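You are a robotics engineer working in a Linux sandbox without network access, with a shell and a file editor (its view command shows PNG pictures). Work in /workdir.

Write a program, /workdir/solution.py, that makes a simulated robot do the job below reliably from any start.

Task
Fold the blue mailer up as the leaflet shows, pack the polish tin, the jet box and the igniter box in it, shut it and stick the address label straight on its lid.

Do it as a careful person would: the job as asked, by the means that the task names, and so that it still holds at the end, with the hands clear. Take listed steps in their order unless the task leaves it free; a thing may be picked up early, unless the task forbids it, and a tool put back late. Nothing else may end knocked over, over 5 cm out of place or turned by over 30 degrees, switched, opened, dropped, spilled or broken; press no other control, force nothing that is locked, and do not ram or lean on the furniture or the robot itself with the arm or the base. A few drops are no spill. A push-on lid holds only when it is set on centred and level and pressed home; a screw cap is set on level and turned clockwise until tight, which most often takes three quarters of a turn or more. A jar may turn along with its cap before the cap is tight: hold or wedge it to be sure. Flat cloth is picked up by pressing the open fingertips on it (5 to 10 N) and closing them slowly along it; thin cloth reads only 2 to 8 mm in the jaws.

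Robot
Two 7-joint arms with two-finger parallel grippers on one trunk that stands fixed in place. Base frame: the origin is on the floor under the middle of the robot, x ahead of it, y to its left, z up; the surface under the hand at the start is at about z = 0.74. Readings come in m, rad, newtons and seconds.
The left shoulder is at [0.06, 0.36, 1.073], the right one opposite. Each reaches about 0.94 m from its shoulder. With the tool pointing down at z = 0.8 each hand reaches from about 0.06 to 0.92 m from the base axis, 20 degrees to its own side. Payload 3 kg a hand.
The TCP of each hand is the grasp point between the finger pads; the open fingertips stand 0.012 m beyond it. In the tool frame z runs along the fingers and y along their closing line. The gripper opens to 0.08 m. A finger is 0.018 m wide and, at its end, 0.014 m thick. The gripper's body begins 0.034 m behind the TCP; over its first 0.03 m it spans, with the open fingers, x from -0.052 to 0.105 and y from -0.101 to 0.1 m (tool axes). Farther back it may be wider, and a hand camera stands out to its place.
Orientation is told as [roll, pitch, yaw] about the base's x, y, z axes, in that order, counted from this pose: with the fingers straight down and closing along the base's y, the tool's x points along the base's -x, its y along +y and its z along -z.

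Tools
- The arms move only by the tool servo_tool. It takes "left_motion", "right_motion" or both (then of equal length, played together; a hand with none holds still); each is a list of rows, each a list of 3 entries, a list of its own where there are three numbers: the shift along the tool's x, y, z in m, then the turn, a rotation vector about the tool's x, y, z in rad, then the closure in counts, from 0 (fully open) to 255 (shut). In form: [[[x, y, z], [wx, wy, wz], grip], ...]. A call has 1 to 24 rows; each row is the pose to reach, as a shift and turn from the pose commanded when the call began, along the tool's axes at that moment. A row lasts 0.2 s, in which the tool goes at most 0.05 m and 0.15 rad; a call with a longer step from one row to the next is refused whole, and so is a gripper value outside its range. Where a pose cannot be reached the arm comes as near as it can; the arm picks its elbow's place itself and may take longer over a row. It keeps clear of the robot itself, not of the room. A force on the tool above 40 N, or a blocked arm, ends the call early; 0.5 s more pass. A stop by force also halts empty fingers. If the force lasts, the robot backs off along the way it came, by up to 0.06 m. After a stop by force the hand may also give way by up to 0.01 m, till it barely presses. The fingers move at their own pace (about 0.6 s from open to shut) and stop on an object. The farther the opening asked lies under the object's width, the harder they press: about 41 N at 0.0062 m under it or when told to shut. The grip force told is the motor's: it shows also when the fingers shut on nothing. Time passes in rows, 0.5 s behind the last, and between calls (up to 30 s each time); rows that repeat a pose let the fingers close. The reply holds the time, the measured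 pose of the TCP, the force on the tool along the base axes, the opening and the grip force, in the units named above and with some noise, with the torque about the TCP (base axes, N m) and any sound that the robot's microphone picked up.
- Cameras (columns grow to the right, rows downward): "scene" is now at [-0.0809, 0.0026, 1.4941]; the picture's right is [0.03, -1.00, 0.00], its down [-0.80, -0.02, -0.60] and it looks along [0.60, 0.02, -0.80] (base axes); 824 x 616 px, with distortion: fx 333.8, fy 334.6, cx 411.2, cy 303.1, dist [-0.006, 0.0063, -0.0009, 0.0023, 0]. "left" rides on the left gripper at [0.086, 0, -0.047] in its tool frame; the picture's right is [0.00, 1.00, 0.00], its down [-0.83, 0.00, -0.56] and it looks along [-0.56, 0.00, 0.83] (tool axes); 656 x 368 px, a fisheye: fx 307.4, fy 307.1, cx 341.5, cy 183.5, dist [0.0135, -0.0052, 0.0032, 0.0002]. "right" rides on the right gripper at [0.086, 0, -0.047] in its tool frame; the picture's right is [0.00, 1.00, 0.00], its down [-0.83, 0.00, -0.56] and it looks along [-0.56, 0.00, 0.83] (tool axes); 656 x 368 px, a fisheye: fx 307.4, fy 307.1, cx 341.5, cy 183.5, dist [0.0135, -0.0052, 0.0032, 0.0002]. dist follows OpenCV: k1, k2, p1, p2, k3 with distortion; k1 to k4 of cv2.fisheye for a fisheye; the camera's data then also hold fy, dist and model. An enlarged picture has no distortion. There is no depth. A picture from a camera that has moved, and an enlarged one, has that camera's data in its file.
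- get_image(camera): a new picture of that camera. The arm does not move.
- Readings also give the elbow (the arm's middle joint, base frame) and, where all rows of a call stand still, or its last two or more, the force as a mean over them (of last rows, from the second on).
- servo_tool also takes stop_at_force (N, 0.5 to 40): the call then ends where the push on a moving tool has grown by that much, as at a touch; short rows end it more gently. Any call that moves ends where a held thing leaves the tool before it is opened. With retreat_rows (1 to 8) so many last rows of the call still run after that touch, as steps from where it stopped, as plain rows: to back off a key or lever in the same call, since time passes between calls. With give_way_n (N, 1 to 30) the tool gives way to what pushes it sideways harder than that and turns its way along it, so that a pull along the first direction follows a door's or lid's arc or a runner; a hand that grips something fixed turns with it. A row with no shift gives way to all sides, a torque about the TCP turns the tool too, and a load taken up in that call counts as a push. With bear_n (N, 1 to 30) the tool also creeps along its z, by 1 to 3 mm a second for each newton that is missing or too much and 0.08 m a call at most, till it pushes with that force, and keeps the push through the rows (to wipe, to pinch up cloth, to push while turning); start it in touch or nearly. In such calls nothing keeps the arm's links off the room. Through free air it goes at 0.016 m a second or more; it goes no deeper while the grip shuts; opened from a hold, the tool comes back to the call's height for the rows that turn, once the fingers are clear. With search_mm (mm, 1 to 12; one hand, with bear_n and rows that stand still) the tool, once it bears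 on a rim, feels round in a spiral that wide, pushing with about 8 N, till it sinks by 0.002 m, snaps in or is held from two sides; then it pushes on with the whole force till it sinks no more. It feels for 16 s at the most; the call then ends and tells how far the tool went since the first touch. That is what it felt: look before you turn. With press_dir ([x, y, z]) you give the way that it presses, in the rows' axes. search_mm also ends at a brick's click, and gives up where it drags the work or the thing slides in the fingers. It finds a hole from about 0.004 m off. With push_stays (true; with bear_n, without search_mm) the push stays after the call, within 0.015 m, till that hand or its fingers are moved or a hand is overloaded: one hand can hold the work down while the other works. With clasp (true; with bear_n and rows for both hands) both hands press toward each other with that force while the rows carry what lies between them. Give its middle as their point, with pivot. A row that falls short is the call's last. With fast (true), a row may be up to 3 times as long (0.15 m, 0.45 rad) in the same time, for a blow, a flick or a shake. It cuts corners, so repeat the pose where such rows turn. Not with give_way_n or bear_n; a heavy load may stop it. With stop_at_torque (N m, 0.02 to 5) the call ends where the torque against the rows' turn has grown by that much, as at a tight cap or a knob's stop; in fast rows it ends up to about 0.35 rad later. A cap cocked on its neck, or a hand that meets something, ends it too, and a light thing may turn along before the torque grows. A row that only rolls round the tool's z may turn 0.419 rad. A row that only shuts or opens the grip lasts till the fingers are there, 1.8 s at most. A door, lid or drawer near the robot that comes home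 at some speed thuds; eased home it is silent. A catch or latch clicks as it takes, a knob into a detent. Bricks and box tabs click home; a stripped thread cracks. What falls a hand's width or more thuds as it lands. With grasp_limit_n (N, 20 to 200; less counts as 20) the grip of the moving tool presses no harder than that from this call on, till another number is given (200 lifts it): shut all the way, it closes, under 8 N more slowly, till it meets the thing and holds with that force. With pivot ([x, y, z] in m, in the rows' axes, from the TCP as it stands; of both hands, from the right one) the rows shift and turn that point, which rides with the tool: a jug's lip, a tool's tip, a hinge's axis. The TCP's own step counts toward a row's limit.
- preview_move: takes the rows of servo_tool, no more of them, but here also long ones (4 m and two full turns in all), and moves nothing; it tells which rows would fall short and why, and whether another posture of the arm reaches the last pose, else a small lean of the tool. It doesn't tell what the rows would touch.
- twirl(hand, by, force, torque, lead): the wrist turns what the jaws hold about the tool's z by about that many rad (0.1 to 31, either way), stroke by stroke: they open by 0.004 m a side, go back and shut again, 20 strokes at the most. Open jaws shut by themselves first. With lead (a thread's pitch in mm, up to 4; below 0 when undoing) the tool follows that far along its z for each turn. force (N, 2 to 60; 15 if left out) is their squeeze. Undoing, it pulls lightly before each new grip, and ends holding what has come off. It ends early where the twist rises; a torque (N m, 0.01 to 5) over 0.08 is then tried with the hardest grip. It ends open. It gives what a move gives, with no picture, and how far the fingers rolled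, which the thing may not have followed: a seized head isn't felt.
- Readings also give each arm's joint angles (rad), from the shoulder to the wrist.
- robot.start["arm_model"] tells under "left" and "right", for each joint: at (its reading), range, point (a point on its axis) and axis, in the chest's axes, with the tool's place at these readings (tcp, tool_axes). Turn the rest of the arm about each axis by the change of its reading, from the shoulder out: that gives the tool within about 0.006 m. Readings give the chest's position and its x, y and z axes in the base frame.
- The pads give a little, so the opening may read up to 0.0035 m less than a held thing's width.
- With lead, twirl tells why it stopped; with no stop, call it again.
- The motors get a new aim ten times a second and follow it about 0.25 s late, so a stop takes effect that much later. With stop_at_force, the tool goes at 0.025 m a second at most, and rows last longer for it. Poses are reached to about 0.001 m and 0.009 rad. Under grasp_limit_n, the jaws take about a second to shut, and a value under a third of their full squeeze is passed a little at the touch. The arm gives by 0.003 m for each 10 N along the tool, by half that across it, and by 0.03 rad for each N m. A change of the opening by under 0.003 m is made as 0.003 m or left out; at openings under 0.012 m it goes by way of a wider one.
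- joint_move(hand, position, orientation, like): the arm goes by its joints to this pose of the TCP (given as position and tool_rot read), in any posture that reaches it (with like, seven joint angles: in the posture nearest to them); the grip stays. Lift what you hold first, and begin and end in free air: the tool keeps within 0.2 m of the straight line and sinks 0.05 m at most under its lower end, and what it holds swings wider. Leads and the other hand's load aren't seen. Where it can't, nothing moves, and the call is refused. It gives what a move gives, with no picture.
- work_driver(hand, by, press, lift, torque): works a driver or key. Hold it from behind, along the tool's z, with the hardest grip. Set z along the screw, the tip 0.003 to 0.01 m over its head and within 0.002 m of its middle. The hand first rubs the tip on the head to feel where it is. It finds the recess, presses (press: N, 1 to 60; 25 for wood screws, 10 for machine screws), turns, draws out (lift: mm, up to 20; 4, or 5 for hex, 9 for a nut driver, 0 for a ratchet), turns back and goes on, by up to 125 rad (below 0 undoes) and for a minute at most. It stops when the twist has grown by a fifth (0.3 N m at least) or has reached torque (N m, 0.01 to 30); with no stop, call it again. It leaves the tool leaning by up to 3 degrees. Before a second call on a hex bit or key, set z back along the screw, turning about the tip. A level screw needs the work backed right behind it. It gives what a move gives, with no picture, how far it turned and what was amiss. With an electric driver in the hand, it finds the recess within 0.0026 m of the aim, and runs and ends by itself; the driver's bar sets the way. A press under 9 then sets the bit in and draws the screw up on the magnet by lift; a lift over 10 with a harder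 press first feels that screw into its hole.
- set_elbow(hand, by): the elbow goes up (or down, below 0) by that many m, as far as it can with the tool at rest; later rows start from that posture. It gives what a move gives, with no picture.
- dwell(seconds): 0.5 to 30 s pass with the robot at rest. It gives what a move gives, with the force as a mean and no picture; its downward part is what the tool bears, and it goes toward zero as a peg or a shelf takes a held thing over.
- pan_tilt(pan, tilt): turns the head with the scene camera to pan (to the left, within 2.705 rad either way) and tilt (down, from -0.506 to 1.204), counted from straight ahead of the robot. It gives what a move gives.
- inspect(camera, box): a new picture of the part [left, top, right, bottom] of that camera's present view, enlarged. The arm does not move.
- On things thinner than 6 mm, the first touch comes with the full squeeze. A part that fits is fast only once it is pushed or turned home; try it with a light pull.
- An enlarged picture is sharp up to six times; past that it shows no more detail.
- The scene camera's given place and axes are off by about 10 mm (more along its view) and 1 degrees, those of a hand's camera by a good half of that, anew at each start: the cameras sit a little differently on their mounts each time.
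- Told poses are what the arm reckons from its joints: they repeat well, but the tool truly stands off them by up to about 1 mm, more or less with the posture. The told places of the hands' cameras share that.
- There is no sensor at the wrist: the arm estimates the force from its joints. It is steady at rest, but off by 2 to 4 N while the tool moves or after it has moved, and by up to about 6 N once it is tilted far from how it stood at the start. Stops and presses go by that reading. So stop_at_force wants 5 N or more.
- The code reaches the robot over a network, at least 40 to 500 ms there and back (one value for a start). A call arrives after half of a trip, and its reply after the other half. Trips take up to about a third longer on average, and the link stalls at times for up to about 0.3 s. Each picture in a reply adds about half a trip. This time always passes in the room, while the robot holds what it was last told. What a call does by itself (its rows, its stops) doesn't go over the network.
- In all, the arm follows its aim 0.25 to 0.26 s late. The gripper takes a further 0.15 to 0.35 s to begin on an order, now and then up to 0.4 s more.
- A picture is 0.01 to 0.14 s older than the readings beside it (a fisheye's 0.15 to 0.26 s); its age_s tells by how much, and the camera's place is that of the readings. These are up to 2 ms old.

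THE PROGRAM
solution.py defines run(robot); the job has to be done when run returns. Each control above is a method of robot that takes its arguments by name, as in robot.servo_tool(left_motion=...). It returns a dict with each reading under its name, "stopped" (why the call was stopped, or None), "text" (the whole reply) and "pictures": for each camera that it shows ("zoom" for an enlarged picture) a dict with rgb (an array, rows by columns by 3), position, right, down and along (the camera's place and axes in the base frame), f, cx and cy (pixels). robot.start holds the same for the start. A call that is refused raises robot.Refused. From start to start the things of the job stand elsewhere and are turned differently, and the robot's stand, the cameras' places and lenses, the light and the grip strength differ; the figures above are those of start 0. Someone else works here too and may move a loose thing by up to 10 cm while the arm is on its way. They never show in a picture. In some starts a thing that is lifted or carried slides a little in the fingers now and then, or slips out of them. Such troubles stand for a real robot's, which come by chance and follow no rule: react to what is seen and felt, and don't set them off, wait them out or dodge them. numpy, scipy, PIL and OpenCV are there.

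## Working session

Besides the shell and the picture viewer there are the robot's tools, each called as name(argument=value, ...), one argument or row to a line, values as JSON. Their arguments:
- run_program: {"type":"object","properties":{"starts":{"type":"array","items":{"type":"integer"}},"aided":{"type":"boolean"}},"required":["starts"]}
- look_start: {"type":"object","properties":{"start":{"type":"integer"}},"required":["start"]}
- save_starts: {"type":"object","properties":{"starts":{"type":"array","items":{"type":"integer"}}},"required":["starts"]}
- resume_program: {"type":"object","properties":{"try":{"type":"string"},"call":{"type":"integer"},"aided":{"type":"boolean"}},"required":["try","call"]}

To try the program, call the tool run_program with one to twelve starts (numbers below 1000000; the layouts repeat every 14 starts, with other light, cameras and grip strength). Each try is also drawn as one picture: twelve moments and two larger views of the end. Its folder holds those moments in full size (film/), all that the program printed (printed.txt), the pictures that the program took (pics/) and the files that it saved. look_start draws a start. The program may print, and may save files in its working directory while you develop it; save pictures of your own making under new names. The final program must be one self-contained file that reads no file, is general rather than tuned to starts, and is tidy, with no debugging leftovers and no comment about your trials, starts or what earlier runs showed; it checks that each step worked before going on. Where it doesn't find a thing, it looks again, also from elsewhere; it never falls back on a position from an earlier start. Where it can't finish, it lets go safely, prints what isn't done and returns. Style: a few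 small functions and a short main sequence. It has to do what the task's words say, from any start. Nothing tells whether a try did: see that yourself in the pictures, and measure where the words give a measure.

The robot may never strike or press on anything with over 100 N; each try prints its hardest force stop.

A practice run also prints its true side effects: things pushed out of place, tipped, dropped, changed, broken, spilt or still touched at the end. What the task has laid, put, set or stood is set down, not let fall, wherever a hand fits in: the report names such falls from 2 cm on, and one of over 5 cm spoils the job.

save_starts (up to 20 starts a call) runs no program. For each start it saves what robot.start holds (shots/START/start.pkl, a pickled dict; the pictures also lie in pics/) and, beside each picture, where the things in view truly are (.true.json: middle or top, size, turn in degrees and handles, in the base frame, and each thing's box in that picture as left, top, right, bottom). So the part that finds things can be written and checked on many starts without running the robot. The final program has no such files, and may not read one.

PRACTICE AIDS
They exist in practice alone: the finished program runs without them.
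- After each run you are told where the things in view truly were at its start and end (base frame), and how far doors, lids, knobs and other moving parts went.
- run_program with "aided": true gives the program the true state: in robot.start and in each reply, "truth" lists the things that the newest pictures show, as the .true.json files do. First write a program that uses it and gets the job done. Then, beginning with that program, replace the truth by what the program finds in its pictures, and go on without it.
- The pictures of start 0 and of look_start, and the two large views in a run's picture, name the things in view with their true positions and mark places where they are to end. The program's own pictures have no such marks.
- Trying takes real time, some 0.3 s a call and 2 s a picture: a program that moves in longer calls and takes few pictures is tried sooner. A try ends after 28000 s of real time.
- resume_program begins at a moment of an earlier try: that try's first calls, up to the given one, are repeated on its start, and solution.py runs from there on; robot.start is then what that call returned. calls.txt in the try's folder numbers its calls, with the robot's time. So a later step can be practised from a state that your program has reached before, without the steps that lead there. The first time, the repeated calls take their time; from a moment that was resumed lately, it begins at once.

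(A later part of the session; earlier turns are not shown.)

```bash
cd /workdir && ls && cat dev/core.py && cat dev/dbg.py
```

```text
__pycache__
a.png
all.png
b.png
dev
geo0.py
mk
mont
pics
pr
rect.py
runs
shots
solution.py
start0
import re, numpy as np, cv2
from scipy.spatial.transform import Rotation as Rot
LEFT, RIGHT = 1, -1
NAME = {LEFT: 'left', RIGHT: 'right'}
DOWN = np.diag([-1., 1., -1.])
def sind(a): return np.sin(np.radians(a))
def cosd(a): return np.cos(np.radians(a))
def turn(axis, degrees): return Rot.from_euler(axis, degrees, degrees=True).as_matrix()
def aim(yaw=0, lean=0, roll=0):
    """Tool axes: yaw 0 has the camera toward the robot; lean raises the camera; roll tips the closing line."""
    return turn('z', yaw) @ turn('y', lean) @ turn('x', roll) @ DOWN
class Halt(Exception): pass
class Frame:
    def __init__(s, origin, yaw): s.origin, s.yaw, s.axes = np.array(origin, float), yaw, turn('z', yaw)
    def out(s, p): return s.origin + np.asarray(p, float) @ s.axes.T
    def into(s, p): return (np.asarray(p, float) - s.origin) @ s.axes
    def tilted(s, v, degrees):
        N = Frame(s.origin, s.yaw); N.axes = s.axes @ turn('x', degrees); N.origin = s.out((0, v, 0)) - N.axes @ [0, v, 0]; return N
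    def carry(s, N, pose): return N.out(s.into(pose[0])), N.axes @ s.axes.T @ pose[1]
    def pose(s, p, R, point=(0, 0, 12)): return s.out(np.asarray(p, float) - R @ np.asarray(point, float)), s.axes @ R
class Rig:
    def __init__(s, robot):
        s.robot, s.last, s.clicks = robot, robot.start, 0
        s.goal = {h: s.measured(h) for h in NAME}
        s.gap = {h: s.read(h, 'opening') * 1000 for h in NAME}
        s.gap = {h: 80 if g > 77 else 0 if g < 6 else g for h, g in s.gap.items()}
    def read(s, h, what): return np.array(s.last[f'{NAME[h]}_{what}'])
    def measured(s, h): return s.read(h, 'position') * 1000, Rot.from_euler('xyz', s.read(h, 'tool_rot')).as_matrix() @ DOWN
    def rows(s, h, poses):
        p0, R0 = s.goal[h]
        return [[(R0.T @ (p - p0) / 1000).tolist(), Rot.from_matrix(R0.T @ R).as_rotvec().tolist(), float(255 * (1 - gap / 80))] for p, R, gap in poses]
    def play(s, paths, step=40, gap=None, **options):
        dense = {h: [] for h in paths}
        if gap is not None: s.gap.update({h: gap for h in paths})
        for i in range(len(next(iter(paths.values())))):
            legs = {h: (path[i - 1] if i else s.goal[h], path[i]) for h, path in paths.items()}
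            spin = {h: Rot.from_matrix(a[1].T @ b[1]).as_rotvec() for h, (a, b) in legs.items()}
            n = int(np.ceil(max(max(np.linalg.norm(b[0] - a[0]) / step, np.linalg.norm(spin[h]) / .14, .01) for h, (a, b) in legs.items()) - 1e-3))
            for h, (a, b) in legs.items():
                if len(b) > 2: s.gap[h] = b[2]
                dense[h] += [(a[0] + (b[0] - a[0]) * k / n, a[1] @ Rot.from_rotvec(spin[h] * k / n).as_matrix(), s.gap[h]) for k in range(1, n + 1)]
        i = 0
        while i < len(next(iter(dense.values()))):
            s.last = s.robot.servo_tool(**{NAME[h] + '_motion': s.rows(h, dense[h][i:i + 24]) for h in paths}, **options)
            more = [m for m in s.last['text'].split('head pan')[-1].split('\n')[1:] if 'stops so far' not in m]
            if more and not s.last['stopped']: print('NOTE', ' | '.join(more)[:300])
            why = s.last['stopped']; s.clicks += s.last['text'].count('click')
            if why:
                s.goal = {h: s.measured(h) for h in NAME}
                if 'as was asked' in why: return False
                print('STOPPED', why[:70])
                if 'left the tool' not in why: raise Halt
                i += max(int(re.search(r'row (\d+)', why)[1]) - 1, 1); continue
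            for h in paths:
                s.goal[h] = dense[h][i:i + 24][-1][:2]
                e = np.linalg.norm(s.measured(h)[0] - s.goal[h][0]); a = Rot.from_matrix(s.measured(h)[1].T @ s.goal[h][1]).magnitude()
                if 'bear_n' in options: s.goal[h] = s.measured(h)
                elif e > 17 or a > .07: print('OFF', NAME[h], round(e, 1), round(a, 3)); raise Halt
            i += 24
        return True
    def move(s, h, *poses, **options): return s.play({h: poses}, **options)
    def shift(s, h, d, **options): return s.move(h, (s.goal[h][0] + d, s.goal[h][1]), **options)
    def jaws(s, h, gap, **options): return s.move(h, s.goal[h], gap=gap, **options)
    def bear(s, h, force, way, rises=(0,) * 8, **options):
        p, R = s.goal[h]
        return s.move(h, *[(p + [0, 0, z], R) for z in rises], bear_n=force, press_dir=(R.T @ way).tolist(), **options)
    def let_off(s, h, d):
        s.shift(h, d); s.goal[h] = s.measured(h)
def project(pic, P):
    d = np.array(P, float) / 1000 - pic['position']
    x, y, z = d @ pic['right'], d @ pic['down'], d @ pic['along']
    if pic.get('model') == 'fisheye':
        r = np.hypot(x, y) + 1e-12; t = np.arctan2(r, z); k = pic['dist']
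        t = t * (1 + k[0] * t**2 + k[1] * t**4 + k[2] * t**6 + k[3] * t**8); a, b = x / r * t, y / r * t
    else:
        a, b = x / z, y / z
        if pic.get('model') == 'radial':
            k = pic['dist']; q = a * a + b * b; g = 1 + k[0] * q + k[1] * q * q + k[4] * q**3
            a, b = a * g + 2 * k[2] * a * b + k[3] * (q + 2 * a * a), b * g + k[2] * (q + 2 * b * b) + 2 * k[3] * a * b
    return np.stack([pic['f'] * a + pic['cx'], pic.get('fy', pic['f']) * b + pic['cy']], -1)
_sc = {}
def truth_frame(tr):
    m = [t for t in tr if t['name'] == 'blue mailer'][0]
    return Frame([m['centre'][0] * 1000, m['centre'][1] * 1000, 740], m['yaw'] + 90)
def report(tag, r):
    out = []
    for t in r.get('truth') or []:
        if 'moves' in t and abs(t['now']) > .7: out.append('%s=%.0f' % (''.join(w[0] for w in t['name'].split()[2:]).upper() if len(t['name'].split()) > 3 else 'lid', t['now']))
        elif t['name'] == 'blue mailer': out.insert(0, '%s y%.0f t%.0f' % (t['centre'], t['yaw'] + 90, t['tilt']))
    print(tag, ' '.join(out))
def peek(g, M, tag, at=(0, 0, 30), half=230):
    if 'p' not in _sc: _sc['p'] = g.robot.start.get('pictures', {}).get('scene') or g.robot.get_image(camera='scene')['pictures']['scene']
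    pic = _sc['p']; P = M.out(at); c = project(pic, P); w = half * pic['f'] / np.linalg.norm(P - np.array(pic['position']) * 1000)
    r = g.robot.inspect(camera='scene', box=[int(c[0] - w), int(c[1] - .75 * w), int(c[0] + w), int(c[1] + .75 * w)]); report(tag, r); return r
def show(g, M, tag, *hands, mean=False):
    if mean: g.last = g.robot.dwell(seconds=.5)
    print(tag, *['%s F%s e%s o%.1f' % (NAME[h][0], np.round(g.read(h, 'force') @ M.axes, 1), np.round((g.measured(h)[0] - g.goal[h][0]) @ M.axes, 1), g.read(h, 'opening') * 1000) for h in hands or NAME])
def angles(g, M, tag, spots=((0, 0, 30), (180, 60, 40))):
    if 'p' not in _sc: _sc['p'] = g.robot.start.get('pictures', {}).get('scene') or g.robot.get_image(camera='scene')['pictures']['scene']
    T = {}
    for at in spots:
        c = project(_sc['p'], M.out(at)); r = g.robot.inspect(camera='scene', box=[int(c[0] - 48), int(c[1] - 36), int(c[0] + 48), int(c[1] + 36)])
        T.update({t['name']: t for t in r['truth']})
    short = lambda n: ''.join(w[0] for w in n.split()[2:]).upper() if len(n.split()) > 3 else 'lid'
    m = T.get('blue mailer')
    for n in ('lid', 'left lid wing', 'right lid wing', 'tuck flap'):
        if m and 'blue mailer ' + n in T and 'blue mailer back wall' not in T:
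            c = truth_frame([m]).into(np.array(T['blue mailer ' + n]['centre']) * 1000); tag += ' (%s at %.1f)' % (n, np.degrees(np.arctan2(c[2] - 1.5, c[0] - 61.5))); break
    print(tag, '%s y%.0f t%.0f' % (M.into(np.array(m['centre']) * 1000).round(), m['yaw'] + 90 - M.yaw, m['tilt']) if m else '', *['%s=%.1f' % (short(n), t['now']) for n, t in sorted(T.items()) if 'moves' in t and abs(t['now']) > .5])
    return T
_expect = {}
def expect(**a): _expect.update(a)
def relocate(N): _expect['frame'] = N
```

```bash
cd /workdir && cat dev/fold.py && cat dev/m.py && cat mk && cat pr && cat mont
```

```text
def lowest(R, gap=0):
    """The point of the fingertips that meets a level surface first, in tool axes."""
    dip = np.round(R[2, :2], 2)
    return np.array([-9 * np.sign(dip[0]), -(gap / 2 + 14) * np.sign(dip[1]), 12])
def home(g, h):
    g.move(h, (np.array([450., h * 300, 1040]), aim(-h * 20)))
def rise(g, h, z=1010):
    p, R = g.goal[h]
    if p[2] < z: g.move(h, (np.array([p[0], p[1], z]), R))
def hold(g, M, h, u, v, R, force=18, gap=80, over=90):
    tip = lowest(R, gap)
    g.move(h, M.pose((u, v, over), R, tip), M.pose((u, v, 12), R, tip), gap=gap)
    g.move(h, M.pose((u, v, 3), R, tip), step=3)
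    g.bear(h, force, [0, 0, -1], push_stays=True); show(g, M, 'hold', h)
def tip_at(g, M, h, point): return M.into(g.measured(h)[0] + g.measured(h)[1] @ point)
def swing(hinge, out, radius, angle): return np.array([*(np.array(hinge) + np.array(out) * radius * cosd(angle)), radius * sind(angle)])
def trace(g, M, h, path, hinge, out, point, split=99, spots=[(110, -70, 60)]):
    for i in range(0, len(path), split):
        g.move(h, *path[i:i + split]); t = tip_at(g, M, h, point); x = (t[:2] - hinge) @ out; a = np.degrees(np.arctan2(t[2], x)); F = g.read(h, 'force') @ M.axes; f = F[:2] @ out
        tag = '  at %.0f r %.1f N %.1f P %.1f Fv %.1f' % (a, np.hypot(x, t[2]), f * cosd(a) + F[2] * sind(a), f * sind(a) - F[2] * cosd(a), F[:2] @ [-out[1], out[0]])
        angles(g, M, tag, spots) if split < 99 else print(tag)
def lift_edge(g, M, h, hinge, out, length, R, point, squeeze, top, pace=3):
    """Push a fingertip against the edge of a flat panel and swing the panel up by friction."""
    outside = swing(hinge, out, length + 7, 0)
    g.move(h, M.pose(outside + [0, 0, 10], R, point)); g.move(h, M.pose(outside + [0, 0, 4], R, point))
    fix = outside + [0, 0, 4] - tip_at(g, M, h, point)
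    at = lambda p: M.pose(p + fix, R, point)
    g.move(h, at(outside + [0, 0, 1.3]))
    g.move(h, at(swing(hinge, out, length - 1.6 * squeeze, 0) + [0, 0, 1.3]), step=1); show(g, M, 'in', h)
    found = (tip_at(g, M, h, point)[:2] - hinge) @ out - length; print('edge found at', found)
    hinge = hinge + found * np.array(out)
    g.move(h, at(swing(hinge, out, length - squeeze, 0) + [0, 0, -3]), step=1.5); show(g, M, 'down', h)
    angles, a = [], 0
    while a < top: angles.append(a); a += np.degrees(min(pace + a / 2, 3 * pace) / length)
    trace(g, M, h, [at(swing(hinge, out, length - squeeze, a) + [0, 0, min(a, 10) * .15]) for a in angles + [top]], hinge, out, point)
def look(g, M, tag, spots=((-70, 0, 20), (110, 0, 60))):
    T = angles(g, M, tag, spots)
    return truth_frame(T.values()) if 'blue mailer' in T else M
def raise_front(g, M, A):
    B, v = -A, A * 30
    R, pt = aim(-90 * A), np.array([0, A * 14, 12])
    g.move(A, M.pose((-133, v, 120), R, pt), M.pose((-133, v, 12), R, pt), gap=0)
    hold(g, M, B, 55, B * 80, aim(-90 * B, -22), force=20); expect(FW=None)
    lift_edge(g, M, A, np.array([-61.5, v]), (-1, 0), 62.5, R, pt, 4.2, 72)
    g.move(A, M.pose((-125, v, 60), R, pt), step=10); expect(FW=35)
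def pinch_front(g, M, h, v, rest=34):
    """Take the leaning front wall between half open jaws, set it upright and grip it."""
    R, edge = aim(-90 * h), swing((-61.5, v), (-1, 0), 62.5, rest)
    start = edge + [8, 0, -12]; expect(FW=None)
    g.move(h, M.pose(start + [0, 0, 45], R), M.pose(start + [0, 0, 45], R), gap=40)
    g.move(h, M.pose(start, R), M.pose(start + [11, 0, 0], R), M.pose((-76, v, 38), aim(-90 * h, -10)), M.pose((-61.5, v, 42), aim(-90 * h, -20)), step=8)
    g.jaws(h, 0); show(g, M, 'pinched')
def crease_back(g, M, A):
    B, v = -A, A * 66
    pinch_front(g, M, A, v)
    g.let_off(B, [0, 0, 20]); g.move(B, M.pose((60, B * 150, 140), aim(-90 * B, -22)), M.pose((110, B * 150, 140), aim(-180 * B, -24)), gap=0)
    hold(g, M, B, 85, B * 66, aim(-180 * B, -24), force=18, gap=0, over=60)
    R = aim(-90 * A, -20); point = R.T @ [0, 0, -40.5] + [0, 0, 12]
    def base_at(a): return M.pose(swing((61.5, v), (-1, 0), 123, a) + [0, 0, 1.5], turn('y', a / 5) @ R, point)
    g.move(A, *[base_at(k) for k in [*range(4, 85, 5), *range(76, 34, -8)]])
    g.let_off(B, M.axes @ [10, 0, 28]); g.move(B, M.pose((130, B * 270, 130), aim(-180 * B)))
    g.move(A, *[base_at(k) for k in range(30, -1, -6)]); expect(BW=30)
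    M = slide(g, M, A, Frame([490, M.origin[1] + 30 * (M.origin[1] < -100), M.origin[2]], M.yaw))
    g.move(A, M.pose((-66, v, 40), R), gap=40); g.move(A, M.pose((-95, v, 32), aim(-90 * A)), M.pose((-100, v, 100), aim(-90 * A)), step=15); expect(FW=48)
    return M
def slide(g, M, h, N):
    p, R = g.goal[h]; relocate(N)
    g.move(h, (N.out(M.into(p)), N.axes @ M.axes.T @ R), step=15)
    return N
def hold_flap(g, M, h, u, v, gap=0, lean=0):
    g.move(h, M.pose((u, v + h * 20, 140), aim(-90 * h)), gap=gap)
    hold(g, M, h, u, v, aim(-90 * h, lean), force=23, gap=gap, over=70)
def push_lid(g, M, h, rest, top):
    """Swing the lid up by the tip of its tuck flap, which ends between the open jaws."""
    v = h * 48; expect(BW=None)
    def at(a, d=(0, 0, 0)):
        depth = np.interp(a, [rest, rest + 25, 90], [26, 12, 22]); R = turn('y', np.interp(a, [95, 140], [2, 15])) @ aim(-90 * h, np.interp(a, [95, 140], [-18, 0]))
        return M.pose(swing((61.5, v), (1, 0), 238, a) + swing((0, 0), (1, 0), -depth, max(a, 90)) + d, R, (0, h * 40, 12))
    g.move(h, M.pose((100, h * 130, 270), aim(-90 * h)), at(rest, (22, 0, 60)), at(rest, (22, 0, 0)), at(rest, (6, 0, -4)), gap=80)
    g.move(h, *[at(a) for a in [*range(rest, rest + 16, 2), *range(rest + 16, top, 5), top]]); show(g, M, 'lid')
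    return at
def overfold_back(g, M, rest=30, top=140):
    hold_flap(g, M, LEFT, 5, 197, 80); at = push_lid(g, M, RIGHT, rest, top); look(g, M, '  ', [(30, 60, 40)])
    g.move(RIGHT, *[at(a) for a in range(top - 8, 60, -8)], at(64, (22, 0, 0)), at(64, (22, 0, 50))); expect(BW=62)
    g.move(RIGHT, M.pose((60, -220, 260), aim(70)))
def sweep(hinge, start, sense, reach, angle, R, finger, half):
    """Where a fingertip stands that holds an upright flap at this angle."""
    along = turn('z', sense * angle) @ [*start, 0]; push = sense * np.cross([0, 0, 1], along)
    return np.array(hinge) + reach * along - push * (1.5 + np.abs(push @ R[:, :2]) @ half), R, finger
def back_ear(g, M, h):
    side = NAME[h][0].upper(); expect(**{side + 'BE': None})
    def at(a, d=(0, 0, 0)):
        gap = np.interp(a, [40, 90], [80, 46]); R = aim(-h * np.interp(a, [0, 80], [70, 0]), np.interp(a, [0, 120], [-18, -10]), -h * np.interp(a, [60, 120], [0, 10]))
        p, R, f = sweep((np.interp(a, [0, 40, 90, 150], [76, 68, 74, 82]), h * 95, 26), (0, h), h, np.interp(a, [0, 90, 140], [48, 44, 38]), a, R, (0, h * (gap / 2 + 7), 12), (9, 7))
        return (*M.pose(p + d, R, f), gap)
    g.move(h, at(-8, (24, h * 45, 90)), at(-8, (24, h * 35, 30)), at(-8, (24, h * 30, -2)), at(-8, (24, 0, -2)))
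    g.move(h, *[at(a) for a in range(-8, 171, 12)], at(170, (10, 0, 0)), step=12); look(g, M, '  ', [(50, h * 40, 40)])
    g.move(h, at(150, (0, 0, 5)), at(130, (-3, 0, 15)), at(130, (-15, 0, 70)), step=15); expect(**{side + 'BE': 88, 'BW': 42})
    g.move(h, M.pose((-20, h * 170, 140), aim(0)))
def overfold_front(g, M, h):
    R, hinge, point = aim(0, 6, -h * 4), np.array([-61.5, h * 60]), (-9, -h * 14, 12); expect(FW=None)
    def at(a, d=(0, 0, 0)): return M.pose((swing(hinge, (-1, 0), 62.5, a) - [1.5, 0, 7] if a <= 90 else swing(hinge, (-1, 0), 56, a - 2) + [0, 0, 1.5]) + d, R, point)
    g.move(h, M.pose((-90, h * 110, 130), R, point), M.pose((-117, h * 60, 70), R, point), M.pose((-117, h * 60, 34), R, point), gap=0)
    g.move(h, *[at(a) for a in range(54, 139, 6)], step=12)
    g.move(h, at(138, (3, 0, -20)), step=2); show(g, M, 'over'); look(g, M, '  ', [(-30, -h * 30, 20)])
    g.move(h, *[at(a) for a in range(138, 70, -9)], M.pose((-85, h * 80, 110), R, point), step=12); expect(FW=83); look(g, M, 'rest', [(-60, -h * 30, 30)])
def front_ear(g, M, h):
    """Start the ear with the near finger, sweep it in with the far one, then squeeze it against the front wall."""
    side = NAME[h][0].upper(); expect(**{side + 'FE': None, 'FW': 86})
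    def at(a, finger, d=(0, 0, 0)):
        R = aim(-h * 90, np.interp(a, [90, 130], [-20, -12]))
        p, R, f = sweep((-63.5, h * 95, np.interp(a, [60, 110], [12, 26])), (0, h), -h, np.interp(a, [0, 90, 140], [46, 44, 40]), a, R, (0, finger * h * 32, 12), (9, 7))
        return (*M.pose(p + d, R, f), 50)
    def squeeze(gap, u=-64, z=26): return (*M.pose((u + gap / 2, h * 60, z), aim(-h * 90, -12)), gap)
    g.move(h, at(-10, -1, (-10, h * 20, 110)), at(-10, -1, (-12, h * 5, 50)), at(-10, -1, (-12, 0, 0)))
    g.move(h, *[at(a, -1) for a in range(-10, 41, 10)], step=12); show(g, M, 'front ear', h); look(g, M, '  ', [(-60, h * 20, 40)])
    g.move(h, *[at(a, -1) for a in range(50, 81, 10)], at(60, -1, (0, h * 36, 0)), at(25, 1, (0, h * 20, 0)), step=15); look(g, M, '  ', [(-60, h * 20, 40)])
    g.move(h, *[at(a, 1) for a in range(30, 141, 10)], step=12); show(g, M, 'front ear', h); look(g, M, '  ', [(-60, h * 20, 40)])
    g.move(h, *[squeeze(gap) for gap in (36, 30, 24, 18, 13, 13, 13)], step=6); show(g, M, 'front ear', h); look(g, M, '  ', [(-60, h * 20, 40)])
    g.move(h, *[squeeze(gap) for gap in (20, 28, 36, 44, 52, 60, 70, 80, 80)], squeeze(80, -77, 30), squeeze(80, -80, 90), step=15); expect(**{side + 'FE': 88, 'FW': 83})
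def leave(g, h): g.let_off(h, [0, 0, 20]); g.shift(h, [0, 0, 110])
def take_flap(g, M, h, rest):
    """Set the lid upright by its tuck flap, grip that and press the mailer on the table with it."""
    push_lid(g, M, h, rest, 86); R = aim(-90 * h, -25)
    at = lambda gap: (*M.pose((61.5 - max(gap / 2 - 4, 0), h * 48, 207), R), gap)
    g.move(h, at(80), at(60), at(40), at(24), at(12), at(12), at(0), step=6); g.jaws(h, 0); expect(BW=90)
    g.shift(h, [0, 0, -3.5]); show(g, M, 'flap')
def side_wall(g, M, h, tilt=13, u=-25):
    side = NAME[h][0].upper(); held = g.goal[-h]; expect(**{side + 'OW': None})
    def tilted(a): return M.tilted(-h * 98, h * a)
    def rising(a, N=M): return N.pose(swing((u, h * 98.3), (0, h), np.interp(a, [0, 45, 90], [131.7, 133, 131]), a) + [0, 0, 1.5], aim(0, 0, -h * np.interp(a, [0, 90], [30, 15])), (0, -h * 14, 0))
    def folding(a):
        R = aim(0, 0, -h * np.interp(a, [90, 150, 200, 240], [15, 8, 8, 0])); push = np.array([0, -h * sind(a), cosd(a)])
        p = swing((u, h * (98.3 if a <= 180 else 91.5)), (0, h), np.interp(a, [90, 180, 181, 270], [54, 48, 41, 38]), a) + [0, 0, 64.6] - push * (1.5 + np.abs(push @ R[:, :2]) @ (9, 7))
        gap = max(97 - h * p[1], 0)
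        return (*M.pose(p, R, (0, -h * (gap / 2 + 7), 12)), gap)
    def straddle(gap, z=27): return (*M.pose((u, h * (100.5 - gap / 2), z), aim(0)), gap)
    see = lambda tag: (show(g, M, tag), look(g, M, '  ', [(-20, h * 20, 40)]))
    g.move(-h, *[M.carry(tilted(a), held) for a in range(0, tilt + 1)][1::4], M.carry(tilted(tilt), held))
    N = tilted(tilt); p, R = rising(-7, N)
    g.move(h, (p + M.axes @ [0, h * 30, 110], R), (p + M.axes @ [0, h * 22, 0], R), (p, R), gap=0)
    g.move(h, *[rising(a, N) for a in range(-4, 25, 4)], step=8)
    steps = np.linspace(0, 1, 6)[1:]
    g.play({h: [rising(24 + 26 * k, tilted(tilt * (1 - k))) for k in steps], -h: [M.carry(tilted(tilt * (1 - k)), held) for k in steps]})
    g.move(h, *[rising(a) for a in range(55, 91, 5)], step=10)
    g.move(h, *[folding(a) for a in range(100, 241, 10)], straddle(30), step=10); see('deep')
    for z in (16.5, 18.5, 15):
        g.move(h, *[straddle(gap, 26) for gap in (22, 18, 14, 14, 14)], straddle(14, 23), step=10); g.clicks = 0
        g.move(h, straddle(14, z), step=1.5); see('loaded')
        g.move(h, *[straddle(0, z)] * 5); see('shut')
        g.move(h, straddle(0, 14.5), *[straddle(13, 14.5)] * 4, step=1.5); see('loose')
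        g.move(h, straddle(13, 11.5), step=1); see('seated')
        if g.clicks or 'DRY' in globals(): break
    g.move(h, straddle(13, 22), *[straddle(40, 24)] * 2, straddle(40, 100), M.pose((u - 20, h * 200, 150), aim(0)), step=20); expect(**{side + 'OW': 90, side + 'WT': 90, side + 'IW': 90, 'FW': 90})
def drop_flap(g, M, h):
    R = aim(-90 * h, -25)
    g.move(h, M.pose((61.5, h * 48, 208), R), step=3); g.jaws(h, 50); g.move(h, M.pose((61.5, h * 75, 270), R), M.pose((20, h * 260, 270), aim(-60 * h)))
def grip_flap(g, M, h, v=48):
    R = aim(-90 * h, -25)
    g.move(h, M.pose((20, h * 200, 270), aim(-60 * h)), M.pose((60, h * (v + 27), 270), R), M.pose((60, h * v, 207), R), gap=50)
    g.jaws(h, 0); g.shift(h, [0, 0, -3.5]); show(g, M, 'flap')
def carry_box(g, M, h, N):
    p, R = g.goal[h]; q, Q = M.carry(N, g.goal[h]); up = np.array([0, 0, 11]); relocate(N)
    g.move(h, (p + up, R), (q + up, Q), (q + up / 2, Q), step=15); g.move(h, (q, Q), step=2)
FROM, TO = 10, 14
def run(robot):
    g = Rig(robot); M = truth_frame(robot.start.get('truth') or robot.get_image(camera='scene')['truth']); A = LEFT if M.origin[1] < -30 else RIGHT
    stages = [lambda: (home(g, RIGHT), home(g, LEFT)), lambda: raise_front(g, M, A), lambda: crease_back(g, M, A), lambda: overfold_back(g, M), 
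        lambda: back_ear(g, M, RIGHT), lambda: (leave(g, LEFT), hold_flap(g, M, RIGHT, -14, -170, 70, -8), back_ear(g, M, LEFT)), 
        lambda: overfold_front(g, M, LEFT), lambda: front_ear(g, M, LEFT), lambda: (leave(g, RIGHT), hold_flap(g, M, LEFT, 5, 197, 80), front_ear(g, M, RIGHT)),
        lambda: (take_flap(g, M, RIGHT, 42), leave(g, LEFT)), lambda: side_wall(g, M, LEFT), lambda: drop_flap(g, M, RIGHT),
        lambda: (grip_flap(g, M, LEFT), carry_box(g, M, LEFT, Frame(M.out((0, 80, 0)), M.yaw))), lambda: side_wall(g, M, RIGHT), lambda: drop_flap(g, M, LEFT)]
    for i, stage in enumerate(stages[:99 if 'DRY' in globals() else TO + 1]):
        if i >= FROM or 'DRY' in globals(): 
            print('== stage', i, 'at t', g.last['t'])
            try: stage()
            except Halt: look(g, M, 'halted'); return
            M = look(g, M, 'after')
#!/bin/bash
cat dev/core.py dev/dbg.py "$@" > solution.py; python3 -m py_compile solution.py
#!/bin/bash
d=$(ls -d runs/* | tail -1); [ -n "$1" ] && d=$(ls -d runs/$1*); cat $d/printed.txt | cut -c1-260
#!/usr/bin/env python3
"""mont RUNDIR|last [pattern] [cols] [width] [first] [count] -> a.png"""
import sys,glob,os
from PIL import Image,ImageDraw
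a=sys.argv[1:]+[None]*6
d=sorted(glob.glob('runs/*'))[-1] if a[0] in(None,'last') else (glob.glob(f'runs/{a[0]}*') or [a[0]])[0]
fs=sorted(glob.glob(f"{d}/{a[1] or 'pics/*zoom.png'}"))
cols=int(a[2] or 3); w=int(a[3] or 600)
if a[4] and ',' in a[4]: fs=[fs[int(i)] for i in a[4].split(',') if i]
else: fs=fs[int(a[4] or 0):][:int(a[5] or 99)]
ims=[Image.open(f).convert('RGB') for f in fs]; ims=[i.resize((w,int(i.height*w/i.width)),Image.LANCZOS) for i in ims]
h=max(i.height for i in ims); W=Image.new('RGB',(cols*w,-(-len(ims)//cols)*h))
for k,(i,f) in enumerate(zip(ims,fs)):
    i=i.point(lambda v:int(255*(v/255)**.75)); ImageDraw.Draw(i).text((3,3),os.path.basename(f),fill='yellow'); W.paste(i,(k%cols*w,k//cols*h))
W.save('a.png'); print(d,len(fs),W.size)
```

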